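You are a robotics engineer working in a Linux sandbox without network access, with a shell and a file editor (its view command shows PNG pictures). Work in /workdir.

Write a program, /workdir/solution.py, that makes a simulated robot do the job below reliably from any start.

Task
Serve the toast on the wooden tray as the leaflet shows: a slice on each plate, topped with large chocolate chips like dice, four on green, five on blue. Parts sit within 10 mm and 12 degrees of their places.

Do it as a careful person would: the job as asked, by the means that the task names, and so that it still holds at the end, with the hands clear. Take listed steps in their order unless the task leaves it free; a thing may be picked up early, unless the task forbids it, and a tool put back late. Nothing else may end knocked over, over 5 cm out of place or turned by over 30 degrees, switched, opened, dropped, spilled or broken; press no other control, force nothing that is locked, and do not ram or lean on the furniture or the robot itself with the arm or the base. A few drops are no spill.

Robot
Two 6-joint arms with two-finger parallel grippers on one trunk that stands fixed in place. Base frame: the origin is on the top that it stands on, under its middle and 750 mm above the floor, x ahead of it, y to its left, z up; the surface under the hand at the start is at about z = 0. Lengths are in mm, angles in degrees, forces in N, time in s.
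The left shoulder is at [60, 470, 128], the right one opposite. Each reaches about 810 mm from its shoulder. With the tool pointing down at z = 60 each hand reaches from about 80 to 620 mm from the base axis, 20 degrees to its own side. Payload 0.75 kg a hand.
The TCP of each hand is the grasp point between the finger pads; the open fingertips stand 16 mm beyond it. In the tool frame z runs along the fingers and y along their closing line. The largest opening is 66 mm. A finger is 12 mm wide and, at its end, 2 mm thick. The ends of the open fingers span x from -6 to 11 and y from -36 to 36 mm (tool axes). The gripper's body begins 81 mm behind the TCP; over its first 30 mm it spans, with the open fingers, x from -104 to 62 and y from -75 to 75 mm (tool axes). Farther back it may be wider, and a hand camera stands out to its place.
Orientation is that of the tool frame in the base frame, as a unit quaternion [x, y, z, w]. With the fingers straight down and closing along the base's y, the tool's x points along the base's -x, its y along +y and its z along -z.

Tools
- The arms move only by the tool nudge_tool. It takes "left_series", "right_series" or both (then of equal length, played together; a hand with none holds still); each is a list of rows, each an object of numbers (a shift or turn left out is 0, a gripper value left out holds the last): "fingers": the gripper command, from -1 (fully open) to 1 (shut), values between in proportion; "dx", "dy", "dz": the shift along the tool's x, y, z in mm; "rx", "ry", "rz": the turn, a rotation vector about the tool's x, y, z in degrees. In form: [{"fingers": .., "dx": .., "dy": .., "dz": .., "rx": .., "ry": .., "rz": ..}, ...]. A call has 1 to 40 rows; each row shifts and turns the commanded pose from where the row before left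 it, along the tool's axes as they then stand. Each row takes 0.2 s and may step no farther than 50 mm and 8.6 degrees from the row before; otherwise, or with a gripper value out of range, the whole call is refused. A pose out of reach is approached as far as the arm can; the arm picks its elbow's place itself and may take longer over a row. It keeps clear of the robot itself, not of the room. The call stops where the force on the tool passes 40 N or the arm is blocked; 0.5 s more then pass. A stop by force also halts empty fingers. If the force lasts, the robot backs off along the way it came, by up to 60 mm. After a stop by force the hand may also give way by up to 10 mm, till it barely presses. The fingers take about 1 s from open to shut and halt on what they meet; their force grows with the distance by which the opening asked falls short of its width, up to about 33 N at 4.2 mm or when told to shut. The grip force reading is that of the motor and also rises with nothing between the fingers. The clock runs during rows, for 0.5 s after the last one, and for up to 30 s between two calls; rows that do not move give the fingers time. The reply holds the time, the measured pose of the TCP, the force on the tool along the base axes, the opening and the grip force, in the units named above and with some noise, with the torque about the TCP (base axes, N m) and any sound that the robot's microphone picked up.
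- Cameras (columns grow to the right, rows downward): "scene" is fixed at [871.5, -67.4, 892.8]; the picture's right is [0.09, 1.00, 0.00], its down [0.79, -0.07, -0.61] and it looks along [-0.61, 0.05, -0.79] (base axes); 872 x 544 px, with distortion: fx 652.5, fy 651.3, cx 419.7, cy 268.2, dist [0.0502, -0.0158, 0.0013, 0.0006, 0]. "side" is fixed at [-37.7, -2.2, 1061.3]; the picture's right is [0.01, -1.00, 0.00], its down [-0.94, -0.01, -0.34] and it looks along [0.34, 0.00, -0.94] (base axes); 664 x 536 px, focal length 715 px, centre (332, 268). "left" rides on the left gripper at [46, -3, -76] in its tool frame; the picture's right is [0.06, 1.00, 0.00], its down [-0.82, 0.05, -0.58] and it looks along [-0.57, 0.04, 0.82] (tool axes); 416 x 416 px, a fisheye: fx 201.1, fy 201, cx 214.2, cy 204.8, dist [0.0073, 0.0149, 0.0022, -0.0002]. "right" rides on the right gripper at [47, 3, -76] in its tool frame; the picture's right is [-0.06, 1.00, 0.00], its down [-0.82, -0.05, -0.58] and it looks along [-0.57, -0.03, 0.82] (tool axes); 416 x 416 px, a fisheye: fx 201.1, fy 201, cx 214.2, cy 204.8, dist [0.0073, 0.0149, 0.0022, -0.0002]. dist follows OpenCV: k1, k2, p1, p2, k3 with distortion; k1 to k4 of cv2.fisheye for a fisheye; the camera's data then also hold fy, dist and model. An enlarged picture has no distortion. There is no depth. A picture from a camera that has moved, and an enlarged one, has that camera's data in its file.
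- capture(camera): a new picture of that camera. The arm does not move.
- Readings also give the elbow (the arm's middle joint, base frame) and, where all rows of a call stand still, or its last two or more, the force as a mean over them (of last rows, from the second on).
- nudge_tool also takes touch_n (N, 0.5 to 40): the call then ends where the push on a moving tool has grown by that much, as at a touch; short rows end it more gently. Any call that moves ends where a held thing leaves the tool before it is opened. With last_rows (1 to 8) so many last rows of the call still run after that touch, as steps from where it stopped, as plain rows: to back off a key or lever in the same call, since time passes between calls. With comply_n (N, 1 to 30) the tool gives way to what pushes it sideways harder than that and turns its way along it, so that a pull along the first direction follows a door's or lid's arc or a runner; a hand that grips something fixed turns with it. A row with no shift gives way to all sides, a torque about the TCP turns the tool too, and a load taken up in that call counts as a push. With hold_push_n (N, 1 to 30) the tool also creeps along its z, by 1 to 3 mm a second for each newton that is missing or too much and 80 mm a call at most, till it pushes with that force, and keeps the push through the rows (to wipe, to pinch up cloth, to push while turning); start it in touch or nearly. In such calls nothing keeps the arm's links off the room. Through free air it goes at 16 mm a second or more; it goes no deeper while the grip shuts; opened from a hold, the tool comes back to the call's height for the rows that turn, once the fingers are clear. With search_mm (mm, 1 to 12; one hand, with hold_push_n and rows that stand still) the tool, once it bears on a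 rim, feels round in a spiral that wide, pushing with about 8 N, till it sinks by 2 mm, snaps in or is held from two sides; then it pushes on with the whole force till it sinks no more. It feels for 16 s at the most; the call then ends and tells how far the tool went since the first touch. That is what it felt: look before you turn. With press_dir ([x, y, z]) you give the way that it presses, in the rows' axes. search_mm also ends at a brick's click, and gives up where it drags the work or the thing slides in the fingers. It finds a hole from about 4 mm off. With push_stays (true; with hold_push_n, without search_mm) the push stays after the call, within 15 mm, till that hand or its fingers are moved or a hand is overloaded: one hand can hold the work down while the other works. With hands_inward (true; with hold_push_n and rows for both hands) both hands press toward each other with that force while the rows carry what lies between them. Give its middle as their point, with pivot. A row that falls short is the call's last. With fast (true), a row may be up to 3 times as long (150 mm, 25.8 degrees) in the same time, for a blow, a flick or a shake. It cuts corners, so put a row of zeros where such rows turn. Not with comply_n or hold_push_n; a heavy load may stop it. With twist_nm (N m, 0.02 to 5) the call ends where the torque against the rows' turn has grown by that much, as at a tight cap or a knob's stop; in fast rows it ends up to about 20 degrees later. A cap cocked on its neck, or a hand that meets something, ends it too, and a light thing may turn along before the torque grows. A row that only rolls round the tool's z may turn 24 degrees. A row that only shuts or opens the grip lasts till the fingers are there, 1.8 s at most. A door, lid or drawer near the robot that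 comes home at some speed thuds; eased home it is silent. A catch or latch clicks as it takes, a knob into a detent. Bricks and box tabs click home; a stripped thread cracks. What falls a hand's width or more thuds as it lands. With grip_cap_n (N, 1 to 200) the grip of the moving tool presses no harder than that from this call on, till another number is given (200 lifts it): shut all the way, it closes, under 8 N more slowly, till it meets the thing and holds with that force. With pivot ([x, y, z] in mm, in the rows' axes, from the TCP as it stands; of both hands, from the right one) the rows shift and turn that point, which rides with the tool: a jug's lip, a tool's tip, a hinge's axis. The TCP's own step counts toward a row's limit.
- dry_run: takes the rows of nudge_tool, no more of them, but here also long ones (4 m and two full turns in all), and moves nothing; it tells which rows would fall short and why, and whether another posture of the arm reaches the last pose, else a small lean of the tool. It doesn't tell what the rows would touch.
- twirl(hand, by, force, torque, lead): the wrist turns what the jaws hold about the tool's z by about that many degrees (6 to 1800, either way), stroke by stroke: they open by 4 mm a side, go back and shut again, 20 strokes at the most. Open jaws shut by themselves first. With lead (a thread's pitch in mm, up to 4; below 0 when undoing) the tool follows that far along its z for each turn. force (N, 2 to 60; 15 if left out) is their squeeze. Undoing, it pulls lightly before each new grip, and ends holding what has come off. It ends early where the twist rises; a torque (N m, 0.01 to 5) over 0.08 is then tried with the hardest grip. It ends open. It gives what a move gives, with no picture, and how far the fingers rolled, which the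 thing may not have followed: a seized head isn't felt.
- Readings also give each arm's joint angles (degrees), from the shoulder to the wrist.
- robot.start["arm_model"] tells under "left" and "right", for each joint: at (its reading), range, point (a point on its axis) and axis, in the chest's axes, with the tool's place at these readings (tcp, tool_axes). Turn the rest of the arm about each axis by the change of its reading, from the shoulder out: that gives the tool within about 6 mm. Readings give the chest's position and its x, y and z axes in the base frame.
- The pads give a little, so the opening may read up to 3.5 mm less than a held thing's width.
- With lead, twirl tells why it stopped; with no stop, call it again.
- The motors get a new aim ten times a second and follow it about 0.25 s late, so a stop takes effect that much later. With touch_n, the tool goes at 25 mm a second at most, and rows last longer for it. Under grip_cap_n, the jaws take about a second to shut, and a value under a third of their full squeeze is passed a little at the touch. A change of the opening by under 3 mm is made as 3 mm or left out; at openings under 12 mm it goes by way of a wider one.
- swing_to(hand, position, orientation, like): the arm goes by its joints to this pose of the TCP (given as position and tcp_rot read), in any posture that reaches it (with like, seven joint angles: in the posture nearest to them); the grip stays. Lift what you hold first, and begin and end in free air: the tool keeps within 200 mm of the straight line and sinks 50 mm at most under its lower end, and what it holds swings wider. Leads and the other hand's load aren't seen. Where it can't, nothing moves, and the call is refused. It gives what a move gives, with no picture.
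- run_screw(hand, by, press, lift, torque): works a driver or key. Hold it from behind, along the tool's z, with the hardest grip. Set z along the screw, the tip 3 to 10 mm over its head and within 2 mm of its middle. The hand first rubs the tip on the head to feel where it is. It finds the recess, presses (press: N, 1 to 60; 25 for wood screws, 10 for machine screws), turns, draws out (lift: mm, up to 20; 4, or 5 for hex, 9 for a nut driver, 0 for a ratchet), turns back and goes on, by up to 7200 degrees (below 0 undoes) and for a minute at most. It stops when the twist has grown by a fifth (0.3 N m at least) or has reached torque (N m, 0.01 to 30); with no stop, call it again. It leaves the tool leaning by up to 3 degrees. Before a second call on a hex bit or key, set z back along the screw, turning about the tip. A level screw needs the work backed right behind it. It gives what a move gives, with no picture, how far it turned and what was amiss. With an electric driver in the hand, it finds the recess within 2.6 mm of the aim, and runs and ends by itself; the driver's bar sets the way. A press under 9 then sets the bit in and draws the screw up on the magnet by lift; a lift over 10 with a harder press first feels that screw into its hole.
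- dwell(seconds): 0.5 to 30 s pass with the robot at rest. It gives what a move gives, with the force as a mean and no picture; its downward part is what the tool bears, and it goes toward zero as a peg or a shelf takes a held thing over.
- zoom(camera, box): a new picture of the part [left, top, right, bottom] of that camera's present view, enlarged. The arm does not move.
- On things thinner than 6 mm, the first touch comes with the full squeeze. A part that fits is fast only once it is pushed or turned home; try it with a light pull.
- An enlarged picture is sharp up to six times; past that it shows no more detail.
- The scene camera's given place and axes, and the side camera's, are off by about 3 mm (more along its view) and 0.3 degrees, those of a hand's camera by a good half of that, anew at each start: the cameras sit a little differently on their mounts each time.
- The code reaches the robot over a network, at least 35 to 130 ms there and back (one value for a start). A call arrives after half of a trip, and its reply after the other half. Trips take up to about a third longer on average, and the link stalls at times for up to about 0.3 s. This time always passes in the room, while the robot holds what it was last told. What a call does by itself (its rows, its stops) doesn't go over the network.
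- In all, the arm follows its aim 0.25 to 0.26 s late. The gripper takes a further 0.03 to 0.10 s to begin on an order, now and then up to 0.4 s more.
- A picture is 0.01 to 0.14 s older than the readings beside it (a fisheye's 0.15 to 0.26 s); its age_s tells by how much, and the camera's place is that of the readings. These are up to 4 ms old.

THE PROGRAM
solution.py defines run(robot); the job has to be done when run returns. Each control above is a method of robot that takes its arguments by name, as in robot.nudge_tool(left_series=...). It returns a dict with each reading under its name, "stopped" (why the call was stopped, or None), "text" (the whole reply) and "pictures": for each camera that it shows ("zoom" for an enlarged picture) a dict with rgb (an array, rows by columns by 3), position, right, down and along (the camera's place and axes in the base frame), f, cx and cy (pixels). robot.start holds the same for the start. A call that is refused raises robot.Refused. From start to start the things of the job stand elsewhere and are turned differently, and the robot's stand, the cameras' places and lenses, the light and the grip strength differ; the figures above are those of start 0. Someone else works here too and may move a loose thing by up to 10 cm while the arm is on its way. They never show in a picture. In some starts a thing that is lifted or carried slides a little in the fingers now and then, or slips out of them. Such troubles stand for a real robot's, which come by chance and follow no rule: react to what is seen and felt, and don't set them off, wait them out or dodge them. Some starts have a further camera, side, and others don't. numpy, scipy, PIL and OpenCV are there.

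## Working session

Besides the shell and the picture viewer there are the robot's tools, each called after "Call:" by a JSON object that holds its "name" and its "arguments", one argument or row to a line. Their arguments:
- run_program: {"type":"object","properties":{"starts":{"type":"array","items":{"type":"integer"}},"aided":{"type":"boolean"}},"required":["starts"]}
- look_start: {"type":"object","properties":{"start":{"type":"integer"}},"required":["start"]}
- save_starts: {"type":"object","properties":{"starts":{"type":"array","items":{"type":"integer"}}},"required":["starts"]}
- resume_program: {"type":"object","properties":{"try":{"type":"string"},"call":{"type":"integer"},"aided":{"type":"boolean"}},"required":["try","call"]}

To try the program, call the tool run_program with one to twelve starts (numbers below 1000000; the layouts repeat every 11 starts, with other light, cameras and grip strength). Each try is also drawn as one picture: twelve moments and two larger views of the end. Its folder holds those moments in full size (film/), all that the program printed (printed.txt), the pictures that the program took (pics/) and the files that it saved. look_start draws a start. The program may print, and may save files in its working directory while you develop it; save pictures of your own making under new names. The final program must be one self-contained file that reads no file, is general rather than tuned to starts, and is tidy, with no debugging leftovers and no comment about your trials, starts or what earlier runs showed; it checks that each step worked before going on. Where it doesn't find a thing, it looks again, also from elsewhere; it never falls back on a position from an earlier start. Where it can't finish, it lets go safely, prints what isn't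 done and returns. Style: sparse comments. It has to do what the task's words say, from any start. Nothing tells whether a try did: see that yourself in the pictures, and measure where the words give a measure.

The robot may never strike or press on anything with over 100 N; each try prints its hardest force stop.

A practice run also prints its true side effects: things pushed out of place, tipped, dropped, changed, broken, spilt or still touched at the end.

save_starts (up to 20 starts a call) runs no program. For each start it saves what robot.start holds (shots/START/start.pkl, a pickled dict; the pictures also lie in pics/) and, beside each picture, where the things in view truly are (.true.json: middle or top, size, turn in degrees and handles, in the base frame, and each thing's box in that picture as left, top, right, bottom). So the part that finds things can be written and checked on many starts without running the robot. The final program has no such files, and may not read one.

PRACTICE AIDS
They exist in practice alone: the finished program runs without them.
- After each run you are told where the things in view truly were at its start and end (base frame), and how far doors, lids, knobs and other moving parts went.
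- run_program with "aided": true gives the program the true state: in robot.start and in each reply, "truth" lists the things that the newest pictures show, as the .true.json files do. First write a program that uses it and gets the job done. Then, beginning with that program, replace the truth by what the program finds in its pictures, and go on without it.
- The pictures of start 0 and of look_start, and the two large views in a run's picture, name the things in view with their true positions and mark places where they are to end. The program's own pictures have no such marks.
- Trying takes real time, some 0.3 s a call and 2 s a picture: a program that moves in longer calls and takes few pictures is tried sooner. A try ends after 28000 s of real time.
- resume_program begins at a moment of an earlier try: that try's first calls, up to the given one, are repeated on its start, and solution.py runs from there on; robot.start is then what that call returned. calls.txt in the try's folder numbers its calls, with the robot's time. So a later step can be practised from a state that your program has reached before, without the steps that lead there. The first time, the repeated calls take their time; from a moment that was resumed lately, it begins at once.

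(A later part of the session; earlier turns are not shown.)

```bash
cd /workdir && cat src/70_job.py
```

```text
# The job

# For the left hand; the right one mirrors them.
REST = ((300, 440, 300), 0, 0)
LOOKOUTS = [((240, 250, 330), -70, 0), ((200, 200, 330), -25, 32), ((330, 360, 330), -20, 0),
            ((90, 230, 330), -85, 0), ((350, 200, 300), -45, 15)]
# Where the hand stands to look at a thing, in its own axes.
OVERHEAD, SIDELONG = (-25, 0, -100), [(-36, -90, -70), (45, 0, -80), (-36, 90, -70)]
TOLERANCE, TURN_TOLERANCE = 10.0, 12.0
ATTEMPTS = 10

# A way to pick or place: how easy it is, tool poses in free air before and after, and its terms.
Option = collections.namedtuple('Option', 'ease before after terms angle', defaults=[0])
Goal = collections.namedtuple('Goal', 'text miss limit step')
Plan = collections.namedtuple('Plan', 'merit arm pick place', defaults=(0.0, None, None, None))


def best(plans):
    return max(plans, key=lambda plan: plan.merit, default=Plan())


class Hands(Scene):
    """Moving, looking and holding, whatever the thing."""

    def go(self, arm, pose, opening=None):
        arm.sync()
        load = arm.load.corners(inv(arm.at()) @ arm.load.at()) if arm.load else None
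        room = Room(self, arm, max(arm.opening, opening or 0), load=load)
        path = room.route(arm.at(), pose, 16 if arm.load else 26)
        if path is None:
            raise Trouble(f'the {arm.side} arm has no clear way')
        arm.follow(path, opening)

    def station(self, spot, arms=None):
        (x, y, z), heading, lean = spot
        for arm in sorted(arms or self.arms, key=lambda arm: arm.sign * arm.at()[1, 3]):
            pose = aimed((x, y * arm.sign, z), heading * arm.sign, lean)
            if not arm.load and norm(untwist(inv(pose) @ arm.at())) > 25:
                self.go(arm, pose, FULLY_OPEN)

    def tour(self):
        """What all cameras show from one lookout after another."""
        for spot in LOOKOUTS:
            with contextlib.suppress(Trouble):
                self.station(spot)
            yield zip(*map(self.look, self.fixed + [arm.camera for arm in self.arms]))

    def survey(self):
        """Look till every thing has been seen."""
        unseen = [t for t in self.things if t.parent is not self.rack and not t.held()]
        needless = [self.leaflet] + [self.rack] * (not self.rack.filled())
        unseen = [t for t in unseen if not (t.known and t in needless)]
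        for count, (views, verdicts) in enumerate(self.tour()):
            for thing in list(unseen):
                verdict = [seen.get(thing) for seen in verdicts]
                if not any(verdict) and False in verdict:
                    thing.known = False
                ready = not thing.known and (count or thing.rank < Rack.rank)
                if any(verdict) or ready and self.find(thing, views):
                    unseen.remove(thing)
            if not unseen:
                return
        missing = [thing.name for thing in unseen if not thing.known and thing not in needless]
        if missing:
            raise Trouble('not found: ' + ', '.join(missing))

    def confirm(self, camera, *needed):
        """Look for the needed things; where this camera cannot tell, the fixed ones decide."""
        view, seen = self.look(camera)
        for thing in needed:
            sights = itertools.chain([seen], (self.look(other)[1] for other in self.fixed))
            if not next((s[thing] for s in sights if s.get(thing) is not None), thing.sure()):
                raise Trouble(f'the {thing.name} is not where it should be')
        return view

    def see(self, camera, *needed):
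        """Look, and make sure that nothing has been moved."""
        before = {t: t.at() for t in self.things if t.known and not t.held()}
        view = self.confirm(camera, *needed)
        for thing, pose in before.items():
            if norm((thing.at() - pose)[:3, 3]) > 15:
                raise Trouble(f'the {thing.name} has moved')
        return view

    def inspect(self, arm, surface, offset=OVERHEAD):
        """Look at a thing and the chips on it from above."""
        arm.slide(up(arm.at(), max(0, 80 - arm.at()[2, 3])))
        room, middle = Room(self, arm, FULLY_OPEN), surface.at()[:3, 3]
        heading = bearing(middle - arm.base[:3, 3])
        poses = [(back(aimed(middle, heading + aside, lean) @ move(*offset), more),
                  0.98 ** (lean + more + abs(aside))) for aside, lean, more in
                 itertools.product((0, -35, 35), (0, 10, 20, 30), (0, 35, 70))]
        self.go(arm, max(poses, key=lambda pair: room.ease(pair[0]) * pair[1])[0], FULLY_OPEN)
        view = self.confirm(arm.camera, surface)
        self.sight_chips(view, surface)
        return view

    def examine(self, arm, surface):
        """Tell from several views which chips lie on their sides, and which way they point."""
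        sights = []
        for offset in (*SIDELONG, OVERHEAD):
            view = self.inspect(arm, surface, offset)
            into = inv(arm.camera.at()) @ surface.at()
            sights += [(chip, chip_misfits(view, into @ move(*chip)))
                       for chip in self.chips_in(view, surface)[0]]
        surface.toppled = []
        for chip in surface.chips:
            misfits = [misfit for other, misfit in sights if norm(other - chip) < 8]
            if len(misfits) > 1:
                misfit = np.sqrt(np.mean(misfits, 0))
                if misfit[0] - misfit.min() > 0.055:
                    surface.toppled.append((chip, bearing(surface.at() @ Chip.lies[misfit.argmin()][:, 2])))

    def transfer(self, arm, thing, picks, places):
        """The best pair of a pick and a place that clear ways lead to."""
        def merit(pair):
            way = arm.joints(pair[0].after) - arm.joints(pair[1].before)
            return pair[0].ease * pair[1].ease * math.exp(-norm(way) / 600)

        pairs = [(a, b) for a in picks if a.ease for b in places if b.ease]
        pairs.sort(key=merit)
        for _ in range(10):
            if not pairs:
                break
            pick, place = pairs.pop()
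            loaded = Room(self, arm, 15, without=[thing], load=thing.corners(inv(pick.terms)))
            if not arm.load and not Room(self, arm, FULLY_OPEN).route(arm.at(), pick.before, 40):
                pairs = [pair for pair in pairs if pair[0] is not pick]
            elif loaded.route(pick.after, place.before, 40):
                return Plan(merit((pick, place)), arm, pick, place)
        return Plan()

    def approach(self, thing, planner, opening):
        self.station(REST)
        plan = planner()
        if not plan.merit:
            raise Trouble(f'the {thing.name} cannot be reached')
        self.go(plan.arm, plan.pick.before, opening)
        return plan.arm, plan.pick.terms

    def pinch(self, arm, thing, widths, openings=(0,), force=200):
        """Shut to one opening after another till the thing is held."""
        wide = arm.opening
        for opening in openings:
            arm.fingers(opening, force)
            if arm.hold() > 0.7 and widths[0] < arm.opening < widths[1]:
                arm.load, thing.handled = thing, True
                return
            arm.fingers(wide)
        raise Trouble(f'the fingers missed the {thing.name}')

    def lift(self, arm, height):
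        arm.slide(up(arm.at(), height), 8)
        if not arm.holding():
            raise Trouble(f'the {arm.load.name} has not come along')

    def carry(self, arm, places):
        """Take the load to the best of the places."""
        held = Option(1.0, arm.at(), arm.at(), inv(arm.load.at()) @ arm.at())
        plan = self.transfer(arm, arm.load, [held], places)
        if not plan.merit:
            raise Trouble(f'the {arm.load.name} cannot be brought to its place')
        self.go(arm, plan.place.before)
        if not arm.holding():
            raise Trouble(f'the {arm.load.name} has slipped out')
        return plan.place.terms

    def release(self, arm):
        """Open the fingers where they are; what they held has to be found anew."""
        arm.fingers(min(FULLY_OPEN, arm.opening + 14))
        if arm.load:
            arm.load.put(arm.load.at(), np.zeros(6))
            arm.load.known, arm.load = False, None

    def withdraw(self, arm):
        """Get a hand away from the things after a step was broken off."""
        if (arm.hold() < 0.5 or not arm.load) and arm.opening < 17:
            self.release(arm)
        room = Room(self, arm, arm.opening)
        for distance, height in ((0 if arm.load else 30, 0), (0, 40), (0, 40)):
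            pose = up(back(arm.at(), distance), height)
            if room.clearance(arm.angles()) > 60:
                break
            if joint_room(arm.joints(pose)) > -5:
                arm.slide(pose, 8)
            else:
                arm.follow([arm.angles() - [0, rise, 0, 0, 0, 0] for rise in range(1, 6)])

    def let_go(self, arm):
        """Set a load down on whatever is below it."""
        if arm.load:
            room = Room(self, arm, arm.opening, load=arm.load.corners(inv(arm.at()) @ arm.load.at()))
            poses = [up(arm.at(), -depth) for depth in range(0, 600, 3)]
            arm.slide(next(pose for pose in poses if room.clearance(arm.joints(pose)) < 3), 6)
            self.release(arm)
        self.withdraw(arm)


class Job(Hands):
    def __init__(self, robot):
        super().__init__(robot)
        self.end = 0
        self.served = {}
        self.attempts = collections.Counter()
        self.accepted = set()

    # Plates

    def plate_place(self, name):
        return self.tray.at() @ Rz(self.end) @ move(PLATE_PLACES[name], 0, TRAY_FLOOR)

    def plate_miss(self, name):
        plate = self.plates[name]
        if not plate.known or plate.held():
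            return math.inf
        off = inv(self.plate_place(name)) @ plate.at()
        return max(norm(off[:3, 3]) / TOLERANCE, tilt(off) / TURN_TOLERANCE)

    def plate_offset(self, name):
        return (self.plate_place(name) - self.plates[name].at())[:2, 3]

    def rim_options(self, arm, plate, pose, grip, shift=(0, 0)):
        room = Room(self, arm, RIM_OPENING, touching=(GROUND, plate), without=[plate])
        options = []
        for heading in range(0, 360, 10):
            tool = pose @ Rz(heading) @ grip
            outside = up(back(tool, 45), 70)
            ease = room.ease(tool, move(*shift) @ tool, back(tool, 15), up(tool, 55), outside)
            options.append(Option(ease, outside, up(tool, 55), Rz(heading) @ grip))
        return options

    def plate_places(self, arm, name, grip):
        options = self.rim_options(arm, self.plates[name], self.plate_place(name), grip)
        return [option._replace(before=option.after) for option in options]

    def plan_plate(self, name, shift=(0, 0)):
        plate = self.plates[name]
        return best(self.transfer(arm, plate, self.rim_options(arm, plate, plate.at(), grip, shift),
                                  self.plate_places(arm, name, grip))
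                    for arm in self.arms for grip in map(rim_grip, (90, -90)))

    def grip_plate(self, name, shift):
        plate = self.plates[name]
        arm, grip = self.approach(plate, lambda: self.plan_plate(name, shift), RIM_OPENING)
        self.see(arm.camera, plate)
        arm.slide(back(plate.at() @ grip, 40))
        arm.arrive(back(plate.at() @ grip, 24), 1.5)
        self.see(arm.camera, plate)
        arm.slide(back(plate.at() @ grip, 17))
        arm.arrive(plate.at() @ grip, 3)
        self.pinch(arm, plate, (1, 8))
        arm.grip = grip
        return arm

    def lift_plate(self, arm, plate):
        droop = about(apply(arm.at(), PINCH), 17 * unit(np.cross([0, 0, 1], arm.at()[:3, 2])))
        plate.put(droop @ plate.at(), [3, 3, 6, 4, 4, 0], arm)
        self.lift(arm, 55)
        self.see(arm.camera, plate)

    def bring_plate(self, arm, name):
        plate = self.plates[name]
        grip = self.carry(arm, self.plate_places(arm, name, arm.grip))
        for camera in self.fixed:
            self.see(camera)
        self.belief.loosen(plate.index, [3, 3, 3, 3, 3, 0])
        self.see(arm.camera, plate)
        droop = tilt(plate.at()) * unit(np.cross(plate.at()[:3, 2], [0, 0, 1]))
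        level = about(apply(arm.at(), PINCH), droop) @ plate.at()
        slip = (level - arm.at() @ inv(grip))[:2, 3]
        tool = move(*at_most(4, slip) - slip) @ self.plate_place(name) @ grip
        arm.settle(up(tool, 45), 1.5)
        arm.arrive(up(tool, 2), 2)
        plate.put(self.plate_place(name), [5, 5, 1, 1, 1, 0], self.tray)

    def seat_plate(self, arm, name):
        """Slide a plate that is gripped and stands on the tray to its place, and let go."""
        plate, arm.load = self.plates[name], None
        for left in (2, 1, 0):
            arm.settle(move(*self.plate_offset(name)) @ arm.at(), 1.2)
            arm.relax()
            arm.fingers(16)
            plate.put(self.plate_place(name), [5, 5, 0.5, 0.3, 0.3, 0], self.tray)
            self.see(arm.camera)
            if not left or norm(self.plate_offset(name)) < 3:
                break
            arm.fingers(0, 200)
            arm.hold()
        arm.slide(up(back(arm.at(), 2), 4), opening=28)
        arm.slide(back(arm.at(), 40), 8)
        arm.slide(up(arm.at(), 60))
        self.see(arm.camera, plate)

    def set_plate(self, name):
        plate = self.plates[name]
        nearby = self.plate_miss(name) < (6 if name in self.served else 2)
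        arm = plate.parent
        if not plate.held():
            arm = self.grip_plate(name, self.plate_offset(name) * nearby)
            if not nearby:
                self.lift_plate(arm, plate)
        if not nearby:
            self.bring_plate(arm, name)
        self.seat_plate(arm, name)

    # Slices

    def slice_place(self, name):
        """The middle of the plate as it stands, a little toward its place on the tray."""
        off = -self.plate_offset(name)
        return move(*off - at_most(3, 0.4 * off), SLICE_ON_PLATE) @ self.plate_place(name)

    def slice_turn(self, name):
        return bearing(inv(self.plate_place(name)) @ self.served[name].at()[:, 0])

    def slice_miss(self, name):
        toast = self.served.get(name)
        if not toast or not toast.known or toast.held():
            return math.inf
        off = untwist(inv(up(self.plate_place(name), SLICE_ON_PLATE)) @ toast.at())
        on_plate = norm((toast.at() - self.plates[name].at())[:2, 3])
        return max(norm(off[:3]) / TOLERANCE, on_plate / TOLERANCE, norm(off[3:]) / TURN_TOLERANCE)

    def slice_places(self, arm, name, toast, grip):
        narrow, wide = (Room(self, arm, opening, (GROUND, self.plates[name]), [toast])
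                        for opening in (15, FULLY_OPEN))
        options = []
        for face, slope in itertools.product((0, 180), (37, 45, 53)):
            stood, *open_poses = [self.slice_place(name) @ pose
                                  for pose in laying(Ry(face) @ grip, slope)]
            ease = min(narrow.ease(stood, up(stood, 40)), wide.ease(stood, *open_poses))
< truncated lines 334-360 >
...and, so they start from shut.
        arm.fingers(0, 200)
        arm.fingers(SLICE_OPENING)
        landmark = toast if toast.known else self.rack
        self.see(arm.camera, landmark)
        arm.arrive(back(toast.at() @ entry, 32), 2)
        self.see(arm.camera, landmark)
        arm.arrive(toast.at() @ entry, 1)
        arm.settle(toast.at() @ hold, 3)
        self.pinch(arm, toast, (8, 12.4), SOFT_OPENINGS, force=1)
        toast.put(toast.at() @ hold @ inv(grip), [2, 2, 1, 2, 2, 2], arm)
        toast.known, self.served[name] = True, toast
        self.lift(arm, 60)

    def lay_slice(self, name):
        toast = self.served[name]
        arm = toast.parent
        face, slope = self.carry(arm, self.slice_places(arm, name, toast, inv(toast.at()) @ arm.at()))
        toast.put(toast.at() @ Ry(face), [4, 4, 1, 1.5, 1.5, 4], arm)
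        for camera in [arm.camera] + self.fixed:
            self.see(camera)
        stood, *open_poses = [self.slice_place(name) @ pose
                              for pose in laying(inv(toast.at()) @ arm.at(), slope)]
        arm.arrive(up(stood, 3), 2)
        arm.fingers(22)
        arm.load = None
        toast.put(self.slice_place(name), toast.play, self.tray)
        arm.fingers(FULLY_OPEN)
        for pose in open_poses:
            arm.slide(pose, 6)
        self.inspect(arm, toast)

    def push_slice(self, name):
        """Push a slice to its place on the plate, from the side where that gains most."""
        toast = self.served[name]
        tips = TIP + np.outer([-1, 1], [0, PUSH_OPENING / 2, 0])
        later = Rz(self.slice_turn(name) - np.clip(self.slice_turn(name), -35, 35))

        def stroke(touch, outward):
            return toast.at() @ move(*5 * outward) @ touch, self.slice_place(name) @ later @ touch

        def plans():
            for arm in self.arms:
                room = Room(self, arm, PUSH_OPENING, (GROUND, self.plates[name], toast))
                for side, lean, roll in itertools.product(
                        range(0, 360, 90), (-20, 0, 12, 25, 40), (0, 180)):
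                    touch, outward = edge_touch(side, lean, roll)
                    start, end = stroke(touch, outward)
                    ways = apply(touch, tips) - apply(inv(toast.at()) @ end, tips)
                    ease = room.ease(start, end, up(start, 50)) * (1 - abs(lean - 10) / 60)
                    yield Plan(max(0, *ways @ outward) * ease ** 0.3, arm,
                               Option(ease, up(start, 50), None, (touch, outward)))

        arm, (touch, outward) = self.approach(toast, lambda: best(plans()), PUSH_OPENING)
        self.see(arm.camera, toast)
        start, end = stroke(touch, outward)
        arm.arrive(up(start, 12), 1.5)
        arm.slide(up(start, 2), 6)
        arm.slide(end, 3)
        arm.slide(up(move(*4 * toast.at()[:3, :3] @ outward) @ arm.at(), 4), 6)
        pushed = untwist(inv(toast.at()) @ self.slice_place(name) @ later)
        toast.put(toast.at() @ twist(0.7 * pushed), toast.play, self.tray)
        self.inspect(arm, toast)

    def set_slice(self, name):
        toast = self.served.get(name)
        on_plate = toast and not toast.held() and norm((toast.at() - self.slice_place(name))[:3, 3]) < 65
        if on_plate and (abs(self.slice_turn(name)) < 45 or not self.plan_slice(name, toast).merit):
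            self.push_slice(name)
        else:
            if not toast or not toast.held():
                self.pick_slice(name, [toast] if toast else self.rack.filled())
            self.lay_slice(name)

    def check_slices(self):
        for toast in self.served.values():
            self.examine(self.chip_arm(), toast)

    # Chips

    def chip_arm(self):
        """The arm by the dish, with the other one out of its way."""
        arm = min(self.arms, key=lambda arm: norm((arm.base - self.dish.at())[:3, 3]))
        self.station(REST, [self.other(arm)])
        return arm

    def chip_places(self, name, spot):
        """In the slice's frame: the place on the slice, and the same as measured from the tray."""
        planned = apply(inv(self.served[name].at()) @ self.plate_place(name), (*spot, SLICE_ON_PLATE))
        return np.array([(*spot, Slice.floor), (*planned[:2], Slice.floor)])

    def chip_place(self, name, spot):
        return self.chip_places(name, spot).mean(0)

    def chip_miss(self, name, spot):
        if self.slice_miss(name) == math.inf:
            return math.inf
        misses = [norm(chip - self.chip_places(name, spot)).max() for chip in self.served[name].chips]
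        return min(misses, default=math.inf) / TOLERANCE

    def spare_chip(self, name, spot):
        """A chip that holds no other place: one astray on a slice, or else the least tried."""
        spares = [(math.inf, None, None)]
        for surface in [*self.served.values(), self.dish, *self.plates.values(), self.tray, self.table]:
            taken = [self.chip_place(n, s) for n, toast in self.served.items() if toast is surface
                     for s in CHIP_PLACES[n] if (n, s) != (name, spot)]
            for chip in surface.chips:
                if all(norm(chip - place) > TOLERANCE for place in taken):
                    tries = sum(norm(chip - other) < 10 for other in surface.tried)
                    spares.append((0 if taken else tries, surface, chip))
        return min(spares, key=lambda spare: spare[0])

    def chip_options(self, arm, surface, point, grip, headings=range(0, 360, 15)):
        """The fingertips may brush what is served, though they had better not."""
        served = (self.tray, *self.plates.values(), *self.served.values())
        strict, room = (Room(self, arm, CHIP_OPENING, (GROUND, surface, *more)) for more in ((), served))
        others = [chip for chip in surface.chips if norm(chip - point) > 8]
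        options = []
        for heading in headings:
            tool = move(*apply(surface.at(), point)) @ Rz(heading) @ grip
            if ease := room.ease(up(tool, 5), up(tool, 45)):
                tips = apply(inv(surface.at()) @ tool, np.vstack(finger_pair(CHIP_OPENING, [5])))
                rise = max(surface.ground(tip[:2])[2] for tip in tips) - point[2]
                gap = min(8 - rise, strict.clearance(arm.joints(up(tool, 3))) - SAFE_GAP,
                          *(norm(tips - other).min() - 8 for other in others))
                options.append(Option(ease * math.exp(gap / 2.5 - 3.2), up(tool, 45), up(tool, 45),
                                      Rz(heading) @ grip))
        return options

    def plan_chip(self, source, target):
        plans = []
        for arm, lean in itertools.product(self.arms, (0, 12, 24, 36)):
            grip = chip_grip(lean)
            picks, places = (self.chip_options(arm, *spot, grip) for spot in (source, target))
            plan = self.transfer(arm, self.chip, picks, places)
            plans.append(plan._replace(merit=plan.merit * (1 - lean / 50) ** 2))
        return best(plans)

    def count_chips(self):
        """See where the chips are: one that has slipped out may lie on a slice."""
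        for surface in (*self.served.values(), self.dish):
            self.inspect(self.chip_arm(), surface)

    def hunt_chips(self):
        """Look for chips step by step, first closely and then all over the table."""
        yield
        for surface in (self.dish, *self.served.values(), *self.plates.values()):
            yield self.inspect(self.chip_arm(), surface)
        for views, _ in self.tour():
            for surface in (self.tray, self.table):
                yield self.sight_strays(views, surface)

    def pick_chip(self, name, spot):
        for _ in self.hunt_chips():
            tries, surface, chip = self.spare_chip(name, spot)
            if tries < 2:
                break
        if not surface:
            raise Trouble('no spare chip is to be seen')
        surface.tried.append(chip)
        self.chip_arm()
        target = self.served[name], self.chip_place(name, spot)
        self.grip_chip(surface, chip, self.plan_chip((surface, chip), target))

    def grip_chip(self, surface, chip, plan):
        if not plan.merit:
            raise Trouble('the chip cannot be reached')
        arm, grip = plan.arm, plan.pick.terms
        self.station(REST, [self.other(arm)])
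        self.go(arm, plan.pick.before, CHIP_OPENING)
        self.sight_chips(self.see(arm.camera, surface), surface)
        surface.chips.sort(key=lambda other: norm(other - chip))
        surface.toppled = []
        if not surface.chips or norm(surface.chips[0] - chip) > 12:
            raise Trouble('the chip is not where it was')
        foot = move(*apply(surface.at(), surface.chips.pop(0)))
        arm.arrive(up(foot @ grip, 14), 1.2)
        arm.slide(up(foot @ grip, 5))
        if arm.force[2] > 5:
            raise Trouble('the fingers have come down on something')
        arm.fingers(21)
        arm.lower(foot @ grip)
        self.pinch(arm, self.chip, (8, 19), force=6)
        self.chip.put(foot, np.zeros(6), arm)
        arm.grip = plan.place.terms
        self.lift(arm, 45)

    def lay_chip(self, toast, point):
        arm = self.chip.parent
        grip = self.carry(arm, self.chip_options(arm, toast, point, arm.grip))
        self.see(arm.camera, toast)
        tool = move(*apply(toast.at(), point)) @ grip
        arm.arrive(up(tool, 9), 1.2)
        arm.slide(up(tool, 2), 6)
        arm.fingers(CHIP_OPENING)
        arm.load = None
        self.chip.put(tool, np.zeros(6))
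        self.inspect(arm, toast)

    def set_chip(self, name, spot):
        if not self.chip.held():
            self.pick_chip(name, spot)
        self.lay_chip(self.served[name], self.chip_place(name, spot))

    def plan_righting(self, toast, chip, heading):
        """Grip it leaning one way and let it go leaning the other, so that it falls on its foot."""
        plans = []
        for arm, roll in itertools.product(self.arms, (0, 180)):
            picks, places = [], []
            for lean in range(0, 50, 8):
                for options, way, headings in ((picks, -1, [heading]), (places, 1, range(0, 360, 15))):
                    grip = move(2 * way + 1) @ waist_grip(way * lean, roll)
                    options += [option._replace(ease=option.ease ** 0.5 * math.exp(lean / 15))
                                for option in self.chip_options(arm, toast, chip, grip, headings)]
            plans.append(self.transfer(arm, self.chip, picks, places))
        return best(plans)

    def right_chip(self, toast, chip, heading):
        if not self.chip.held():
            self.station(REST)
            self.grip_chip(toast, chip, self.plan_righting(toast, chip, heading))
        self.lay_chip(toast, chip)

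    # The whole

    def end_merit(self, end):
        """How well the arms can serve with the tray taken this way round; its ends are alike."""
        self.end = end
        standing = {name: plate.rest for name, plate in self.plates.items()}
        merits = []
        for name, plate in self.plates.items():
            merits.append(self.plan_plate(name).merit)
            plate.rest = self.plate_place(name) @ inv(plate.at()) @ plate.rest
        merits += [best(self.plan_slice(name, t) for t in self.rack.slices).merit for name in standing]
        for name, plate in self.plates.items():
            plate.rest = standing[name]
        as_pictured = self.plate_place('green')[0, 1] > 0.7
        return min(merits) * (3 if as_pictured else 1)

    def goals(self):
        """What is to be done, in the leaflet's order."""
        for name in PLATE_PLACES:
            yield Goal(f'{name} plate on the tray', self.plate_miss(name), 0.35,
                       functools.partial(self.set_plate, name))
        for name in PLATE_PLACES:
            yield Goal(f'slice on the {name} plate', self.slice_miss(name), 0.55,
                       functools.partial(self.set_slice, name))
        for name, spots in CHIP_PLACES.items():
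            for number, spot in enumerate(spots, 1):
                yield Goal(f'chip {number} on {name}', self.chip_miss(name, spot), 0.6,
                           functools.partial(self.set_chip, name, spot))
        for name, toast in self.served.items():
            for chip, heading in toast.toppled:
                yield Goal(f'chips upright on {name}', math.inf, 0,
                           functools.partial(self.right_chip, toast, chip, heading))

    def next_goal(self):
        """A part is held to well under the tolerance at first, and less strictly with each attempt."""
        for goal in self.goals():
            limit = 0.68 if goal.text in self.accepted else goal.limit
            if goal.miss > min(0.88, limit + 0.1 * max(1, self.attempts[goal.text])):
                self.accepted.discard(goal.text)
                return goal
            self.accepted.add(goal.text)
        return None

    def prepare(self):
        for arm in self.arms:
            self.sight_fingers(self.view(arm.camera))
        self.survey()
        blue, green = sorted(self.plates.values(), key=lambda plate: np.median(plate.hues))
        self.plates = {'green': green, 'blue': blue}
        for name, plate in self.plates.items():
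            plate.name = name + ' plate'
        self.station(REST)
        self.end = max((0, 180), key=self.end_merit)

    def attempt(self, text, step):
        try:
            step()
            return True
        except (Trouble, self.robot.Refused) as trouble:
            print(f'{text}: {trouble}; looking again')
        for arm in self.arms:
            with contextlib.suppress(Trouble):
                self.withdraw(arm)
        self.survey()
        return False

    def insist(self, text, step):
        if not any(self.attempt(text, step) for _ in range(3)):
            raise Trouble(f'no success with: {text}')

    def work(self):
        goal = self.next_goal()
        while goal:
            self.attempts[goal.text] += 1
            if self.attempts[goal.text] > ATTEMPTS:
                raise Trouble(f'no success with: {goal.text}')
            smooth = self.attempt(goal.text, goal.step)
            if not any(arm.load for arm in self.arms):
                if self.chip.handled and not smooth:
                    self.insist('count of the chips', self.count_chips)
                goal = self.next_goal()

    def serve(self):
        self.prepare()
        while self.next_goal():
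            self.work()
            self.insist('last check', self.check_slices)


def run(robot):
    job = Job(robot)
    try:
        job.serve()
    except (Trouble, robot.Refused) as trouble:
        print(f'Stopped: {trouble}')
    for arm in job.arms:
        with contextlib.suppress(Trouble, robot.Refused):
            job.let_go(arm)
            job.station(REST, [arm])
    undone = [goal.text for goal in job.goals() if goal.miss > 1]
    print('Not done: ' + ', '.join(undone) if undone else 'The toast is served.')
```

```bash
cd /workdir && sed -n 326,365p src/70_job.py; cat src/10_geometry.py src/20_things.py
```

```text
    def slice_places(self, arm, name, toast, grip):
        narrow, wide = (Room(self, arm, opening, (GROUND, self.plates[name]), [toast])
                        for opening in (15, FULLY_OPEN))
        options = []
        for face, slope in itertools.product((0, 180), (37, 45, 53)):
            stood, *open_poses = [self.slice_place(name) @ pose
                                  for pose in laying(Ry(face) @ grip, slope)]
            ease = min(narrow.ease(stood, up(stood, 40)), wide.ease(stood, *open_poses))
            options.append(Option(ease * (1.3 - slope / 100), up(stood, 40), None, (face, slope)))
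        return options

    def plan_slice(self, name, toast):
        """A slice that has fallen may lie with an edge raised, and is then scooped up there."""
        angles = (25, 32, 39) * (tilt(toast.at()) < 40)
        plans = []
        for arm in self.arms:
            room = Room(self, arm, SLICE_OPENING, without=[toast])
            for side, roll, angle in itertools.product(range(-180, 180, 15), (0, 180), (0, *angles)):
                grip = face_grip(side, roll)
                entry, tool = (toast.at() @ pose for pose in scooping(grip, angle))
                ease = room.ease(entry, tool, back(entry, 70), up(tool, 60))
                ease *= math.cos(math.radians(wrap(4 * side) / 4)) ** 3
                if ease:
                    pick = Option(ease, back(entry, 70), up(tool, 60), grip, angle)
                    places = self.slice_places(arm, name, toast, grip)
                    plans.append(self.transfer(arm, toast, [pick], places))
        return best(plans)

    def pick_slice(self, name, slices):
        self.station(REST)
        plans = {toast: self.plan_slice(name, toast) for toast in slices}
        toast = max(plans, key=lambda t: plans[t].merit)
        arm, grip = self.approach(toast, lambda: plans[toast], SLICE_OPENING)
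        entry, hold = scooping(grip, plans[toast].pick.angle)
        # The fingers go in whole millimetres from where they stand, so they start from shut.
        arm.fingers(0, 200)
        arm.fingers(SLICE_OPENING)
        landmark = toast if toast.known else self.rack
        self.see(arm.camera, landmark)
        arm.arrive(back(toast.at() @ entry, 32), 2)
"""Serve toast on the tray: two plates, a slice on each, and chocolate chips like dice.

Poses are 4x4 matrices; lengths are in mm and angles in degrees.
"""
import collections
import contextlib
import functools
import itertools
import math
import time

import cv2
import numpy as np
from scipy.spatial.transform import Rotation


class Trouble(Exception):
    """A step did not work."""


# Geometry

def move(x=0.0, y=0.0, z=0.0):
    T = np.eye(4)
    T[:3, 3] = x, y, z
    return T


def turn(i, j, angle):
    T = np.eye(4)
    T[i, i] = T[j, j] = math.cos(math.radians(angle))
    T[j, i] = math.sin(math.radians(angle))
    T[i, j] = -T[j, i]
    return T


def Rx(angle):
    return turn(1, 2, angle)


def Ry(angle):
    return turn(2, 0, angle)


def Rz(angle):
    return turn(0, 1, angle)


def inv(T):
    U = np.eye(4)
    U[:3, :3] = T[:3, :3].T
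    U[:3, 3] = -U[:3, :3] @ T[:3, 3]
    return U


def twist(v):
    T = move(*v[:3])
    T[:3, :3] = cv2.Rodrigues(np.radians(v[3:6]))[0]
    return T


def untwist(T):
    return np.r_[T[:3, 3], Rotation.from_matrix(T[:3, :3]).as_rotvec(degrees=True)]


def apply(T, points):
    return np.asarray(points) @ T[:3, :3].T + T[:3, 3]


def norm(v):
    return np.linalg.norm(v, axis=-1)


def unit(v):
    return v / (norm(v)[..., None] + 1e-12)


def at_most(length, v):
    return unit(v) * min(length, norm(v))


def bearing(v):
    return math.degrees(math.atan2(v[1], v[0]))


def tilt(T):
    return math.degrees(math.acos(min(1.0, max(-1.0, T[2, 2]))))


def wrap(angle):
    return (angle + 180) % 360 - 180


def ring(radius, z, count=72):
    a = (np.arange(count) + 0.5) * 2 * np.pi / count
    return np.c_[radius * np.cos(a), radius * np.sin(a), np.full(count, z)]


def rounded(half_x, half_y, radius, z):
    points = ring(radius, z, 32)
    return points + np.sign(points) * [half_x - radius, half_y - radius, 0]


def grid(xs, ys, zs):
    return np.stack(np.meshgrid(xs, ys, zs, indexing='ij'), -1).reshape(-1, 3).astype(float)


def linearise(function, x, states):
    value = function(x)
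    slope = np.zeros((len(value), len(x)))
    for i in states:
        y = x.copy()
        y[i] += 0.01
        slope[:, i] = (function(y) - value) / 0.01
    return value, slope


class Belief:
    """One Gaussian over the errors of the arms, the cameras and the things' places."""

    def __init__(self):
        self.x = np.zeros(0)
        self.P = np.zeros((0, 0))

    def add(self, sigma):
        index = len(self.x) + np.arange(len(sigma))
        self.x = np.pad(self.x, (0, len(sigma)))
        self.P = np.pad(self.P, (0, len(sigma)))
        self.loosen(index, sigma)
        return index

    def loosen(self, index, sigma):
        self.P[index, index] += np.square(sigma)

    def fade(self, index, keep, sigma):
        self.x[index] *= keep
        self.P[index] *= keep
        self.P[:, index] *= keep
        self.loosen(index, np.multiply(sigma, math.sqrt(1 - keep ** 2)))

    def spread(self, miss, states):
        value, slope = linearise(miss, self.x, states)
        return value, slope @ self.P @ slope.T

    def surprise(self, miss, states, weight):
        value, spread = self.spread(miss, states)
        return value @ np.linalg.solve(np.eye(len(value)) + weight @ spread, weight @ value)

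    def fuse(self, miss, states, weight):
        x = self.x
        for _ in range(3):
            value, slope = linearise(miss, x, states)
            cross = self.P @ slope.T
            gain = cross @ np.linalg.solve(np.eye(len(value)) + weight @ slope @ cross, weight)
            x = self.x - gain @ (value + slope @ (self.x - x))
        self.x = x
        self.P -= gain @ cross.T
        self.P = (self.P + self.P.T) / 2


class Frame:
    """An uncertain pose that rides on a parent: the room (None), an arm or another frame."""

    def __init__(self, belief, pose, sigma, parent=None):
        self.belief = belief
        self.index = belief.add(np.zeros(6))
        self.put(pose, sigma, parent)

    def put(self, pose, sigma, parent=None):
        self.parent = parent
        self.rest = inv(parent.at()) @ pose if parent else pose
        self.belief.fade(self.index, 0, sigma)

    def at(self, x=None):
        x = self.belief.x if x is None else x
        pose = self.rest @ twist(x[self.index])
        return self.parent.at(x) @ pose if self.parent else pose

    def states(self):
        return set(self.index) | (self.parent.states() if self.parent else set())


# The things

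TRAY_FLOOR = 5.0
PLATE_RADIUS = 75.0
PLATE_RIM = 17.0
SLICE_ON_PLATE = 18.0
SLICE_THICKNESS = 12.0
SLICE_SIDE = np.array([(0, 57.4), (16, 55.3), (27, 49.6), (34.5, 42), (39, 30), (42.5, 10),
                       (43, -43), (42, -49), (37.5, -52.6)])
SLICE_OUTLINE = np.vstack([SLICE_SIDE, SLICE_SIDE[:0:-1] * [-1, 1]])
SLICE_IN_RACK = [move(x, 0, 64.6) @ Rz(90) @ Rx(90) for x in (-26, 26)]
BOARD = Rz(-90) @ Rx(60)
# Strips across the leaflet: how far up, from where and to where.
BOARD_PRINTED = [(42, 62, 192), (92, 62, 192), (62, -85, 35), (92, -80, 40), (195, -190, -112)]
BOARD_BLANK = [(15, -90, 205), (125, -90, 50), (125, -205, -145), (150, -205, 95),
               (240, -205, 205)]

# The leaflet's plan: plates along the tray, chips about a slice's middle.
PLATE_PLACES = {'green': -81.0, 'blue': 81.0}
CORNERS = [(-24, 27), (24, 27), (-24, -27), (24, -27)]
CHIP_PLACES = {'green': CORNERS, 'blue': [(0, 0)] + CORNERS}

RESTING = np.array([1, 1, 0, 0, 0, 0.5])
LEVEL = np.array([0, 0, 0.3, 0.15, 0.15, 0])
ASKEW = np.array([0, 0, 6, 5, 5, 0])


def solid(pose, half, radius=0.0):
    """A box about the pose whose upright edges are rounded."""
    return pose, np.array(half, float), radius


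def disc(radius, z):
    points = grid(np.arange(-radius, radius + 1, 5), np.arange(-radius, radius + 1, 5), [z])
    return points[norm(points[:, :2]) <= radius]


def within(outline, point):
    return cv2.pointPolygonTest(cv2.convexHull(np.float32(outline[:, :2])), point[:2], False) > 0


class Thing(Frame):
    hulls = ()
    solids = ()
    marks = None
    yaws = (0,)
    symmetric = False
    colour = 'wood'
    rank = 0
    floor = 0.0
    contrast = 0.68
    lies_on = ()
    play = LEVEL + 10 * RESTING

    def __init__(self, belief, name):
        super().__init__(belief, np.eye(4), np.zeros(6))
        self.name = name
        self.known = self.handled = False
        self.hues = []
        self.chips = []
        self.toppled = []
        self.tried = []

    def shapes(self):
        return self.hulls

    def template(self):
        """Groups of points that show the thing's colour (1) or do not (-1)."""
        return [(self.marks, 1)]

    def ground(self, spot):
        return np.r_[spot, self.floor]

    def corners(self, pose):
        return apply(pose, self.hulls[0][::3])

    def held(self):
        return isinstance(self.parent, Arm)

    def sure(self):
        return self.known and np.sqrt(self.belief.P.diagonal()[self.index[:2]].max()) < 4.5


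class Tray(Thing):
    hulls = [np.vstack([rounded(172.5, 92.5, 15, 15.5), rounded(169.5, 89.5, 12, 0)])]
    solids = [solid(move(0, y, 8.5), (172.5, 3.5, 8.5)) for y in (-89, 89)]
    solids += [solid(move(x, 0, 8.5), (3.5, 92.5, 8.5)) for x in (-169, 169)]
    marks = grid(np.arange(-170, 171, 5), np.arange(-90, 91, 5), [10])
    yaws = range(-88, 90, 4)
    floor = TRAY_FLOOR
    contrast = 0.42


class Plate(Thing):
    hulls = [np.vstack([ring(PLATE_RADIUS, 17.5), ring(50, 0)])]
    solids = [solid(move(z=9.5), (75, 75, 9.5), 75)]
    marks = disc(75, 15)
    symmetric = True
    colour = 'glaze'
    rank = 1
    floor = 15.0
    lies_on = (Tray,)
    play = np.array([10, 10, 1, 1, 1, 0])

    def ground(self, spot):
        return np.r_[spot, 8 + 13 * (norm(spot) / PLATE_RADIUS) ** 2.4]


class Dish(Thing):
    hulls = [np.vstack([ring(82, 30), ring(68, 3)])]
    solids = [solid(move(z=15.5), (83, 83, 15.5), 83)]
    marks = disc(80, 25)
    symmetric = True
    colour = 'yellow'
    rank = 1
    floor = 4.2
    play = LEVEL + [10, 10, 0, 0, 0, 0]

    def ground(self, spot):
        return np.r_[spot, self.floor + max(0, norm(spot) - 66)]


class Slice(Thing):
    hulls = [np.array([(x, y, z) for x, y in SLICE_OUTLINE for z in (-5.5, 5.5)])]
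    solids = [solid(move(y=2.4), (43, 55, 6), 6)]
    marks = np.array([point for point in disc(70, 5) if within(SLICE_OUTLINE, point)])
    yaws = range(0, 360, 10)
    colour = 'toast'
    rank = 2
    floor = SLICE_THICKNESS / 2
    lies_on = (Tray, Plate)
    play = np.array([8, 8, 2, 3, 3, 6])


class Chip(Thing):
    hulls = [np.vstack([ring(7, 0, 16), ring(7.3, 3.5, 16), ring(5.2, 7.4, 16), [(0, 0, 10.5)]])]
    lies = [np.eye(4)] + [Rz(heading) @ Ry(121) for heading in range(0, 360, 15)]


class Table(Thing):
    hulls = [grid((-50, 680), (-560, 560), [0])]
    rank = -1
    contrast = 0.42

    def sure(self):
        return True


class Rack(Thing):
    hulls = [grid((-50, 50), (-50, 50), (0, 12))]
    solids = [solid(move(z=27.5), (50, 50, 27.5))]
    yaws = range(-90, 90, 6)
    rank = 3
    slices = ()

    def filled(self):
        return [s for s in self.slices if s.parent is self]

    def shapes(self):
        return self.hulls + [apply(s.rest, s.hulls[0]) for s in self.filled()]

    def template(self):
        faces = Slice.marks[Slice.marks[:, 1] % 25 == 0] * [1, 1, 0]
        base = grid(range(-45, 46, 10), range(-45, 46, 10), [10])
        return [(np.vstack([base] + [apply(s.rest, faces) for s in self.filled()]), 1)]


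class Leaflet(Thing):
    hulls = [apply(BOARD, grid((-210, 210), (0, 305), (0, -3)))]
    solids = [solid(BOARD @ move(0, 152, -50), (210, 155, 50))]
    yaws = range(-15, 16, 3)
    colour = 'print'
    rank = 4

    def template(self):
        return [(apply(BOARD, [(u, v, 0) for v, a, b in strips for u in range(a, b, 5)]), sign)
                for strips, sign in ((BOARD_PRINTED, 1), (BOARD_BLANK, -1))]
```

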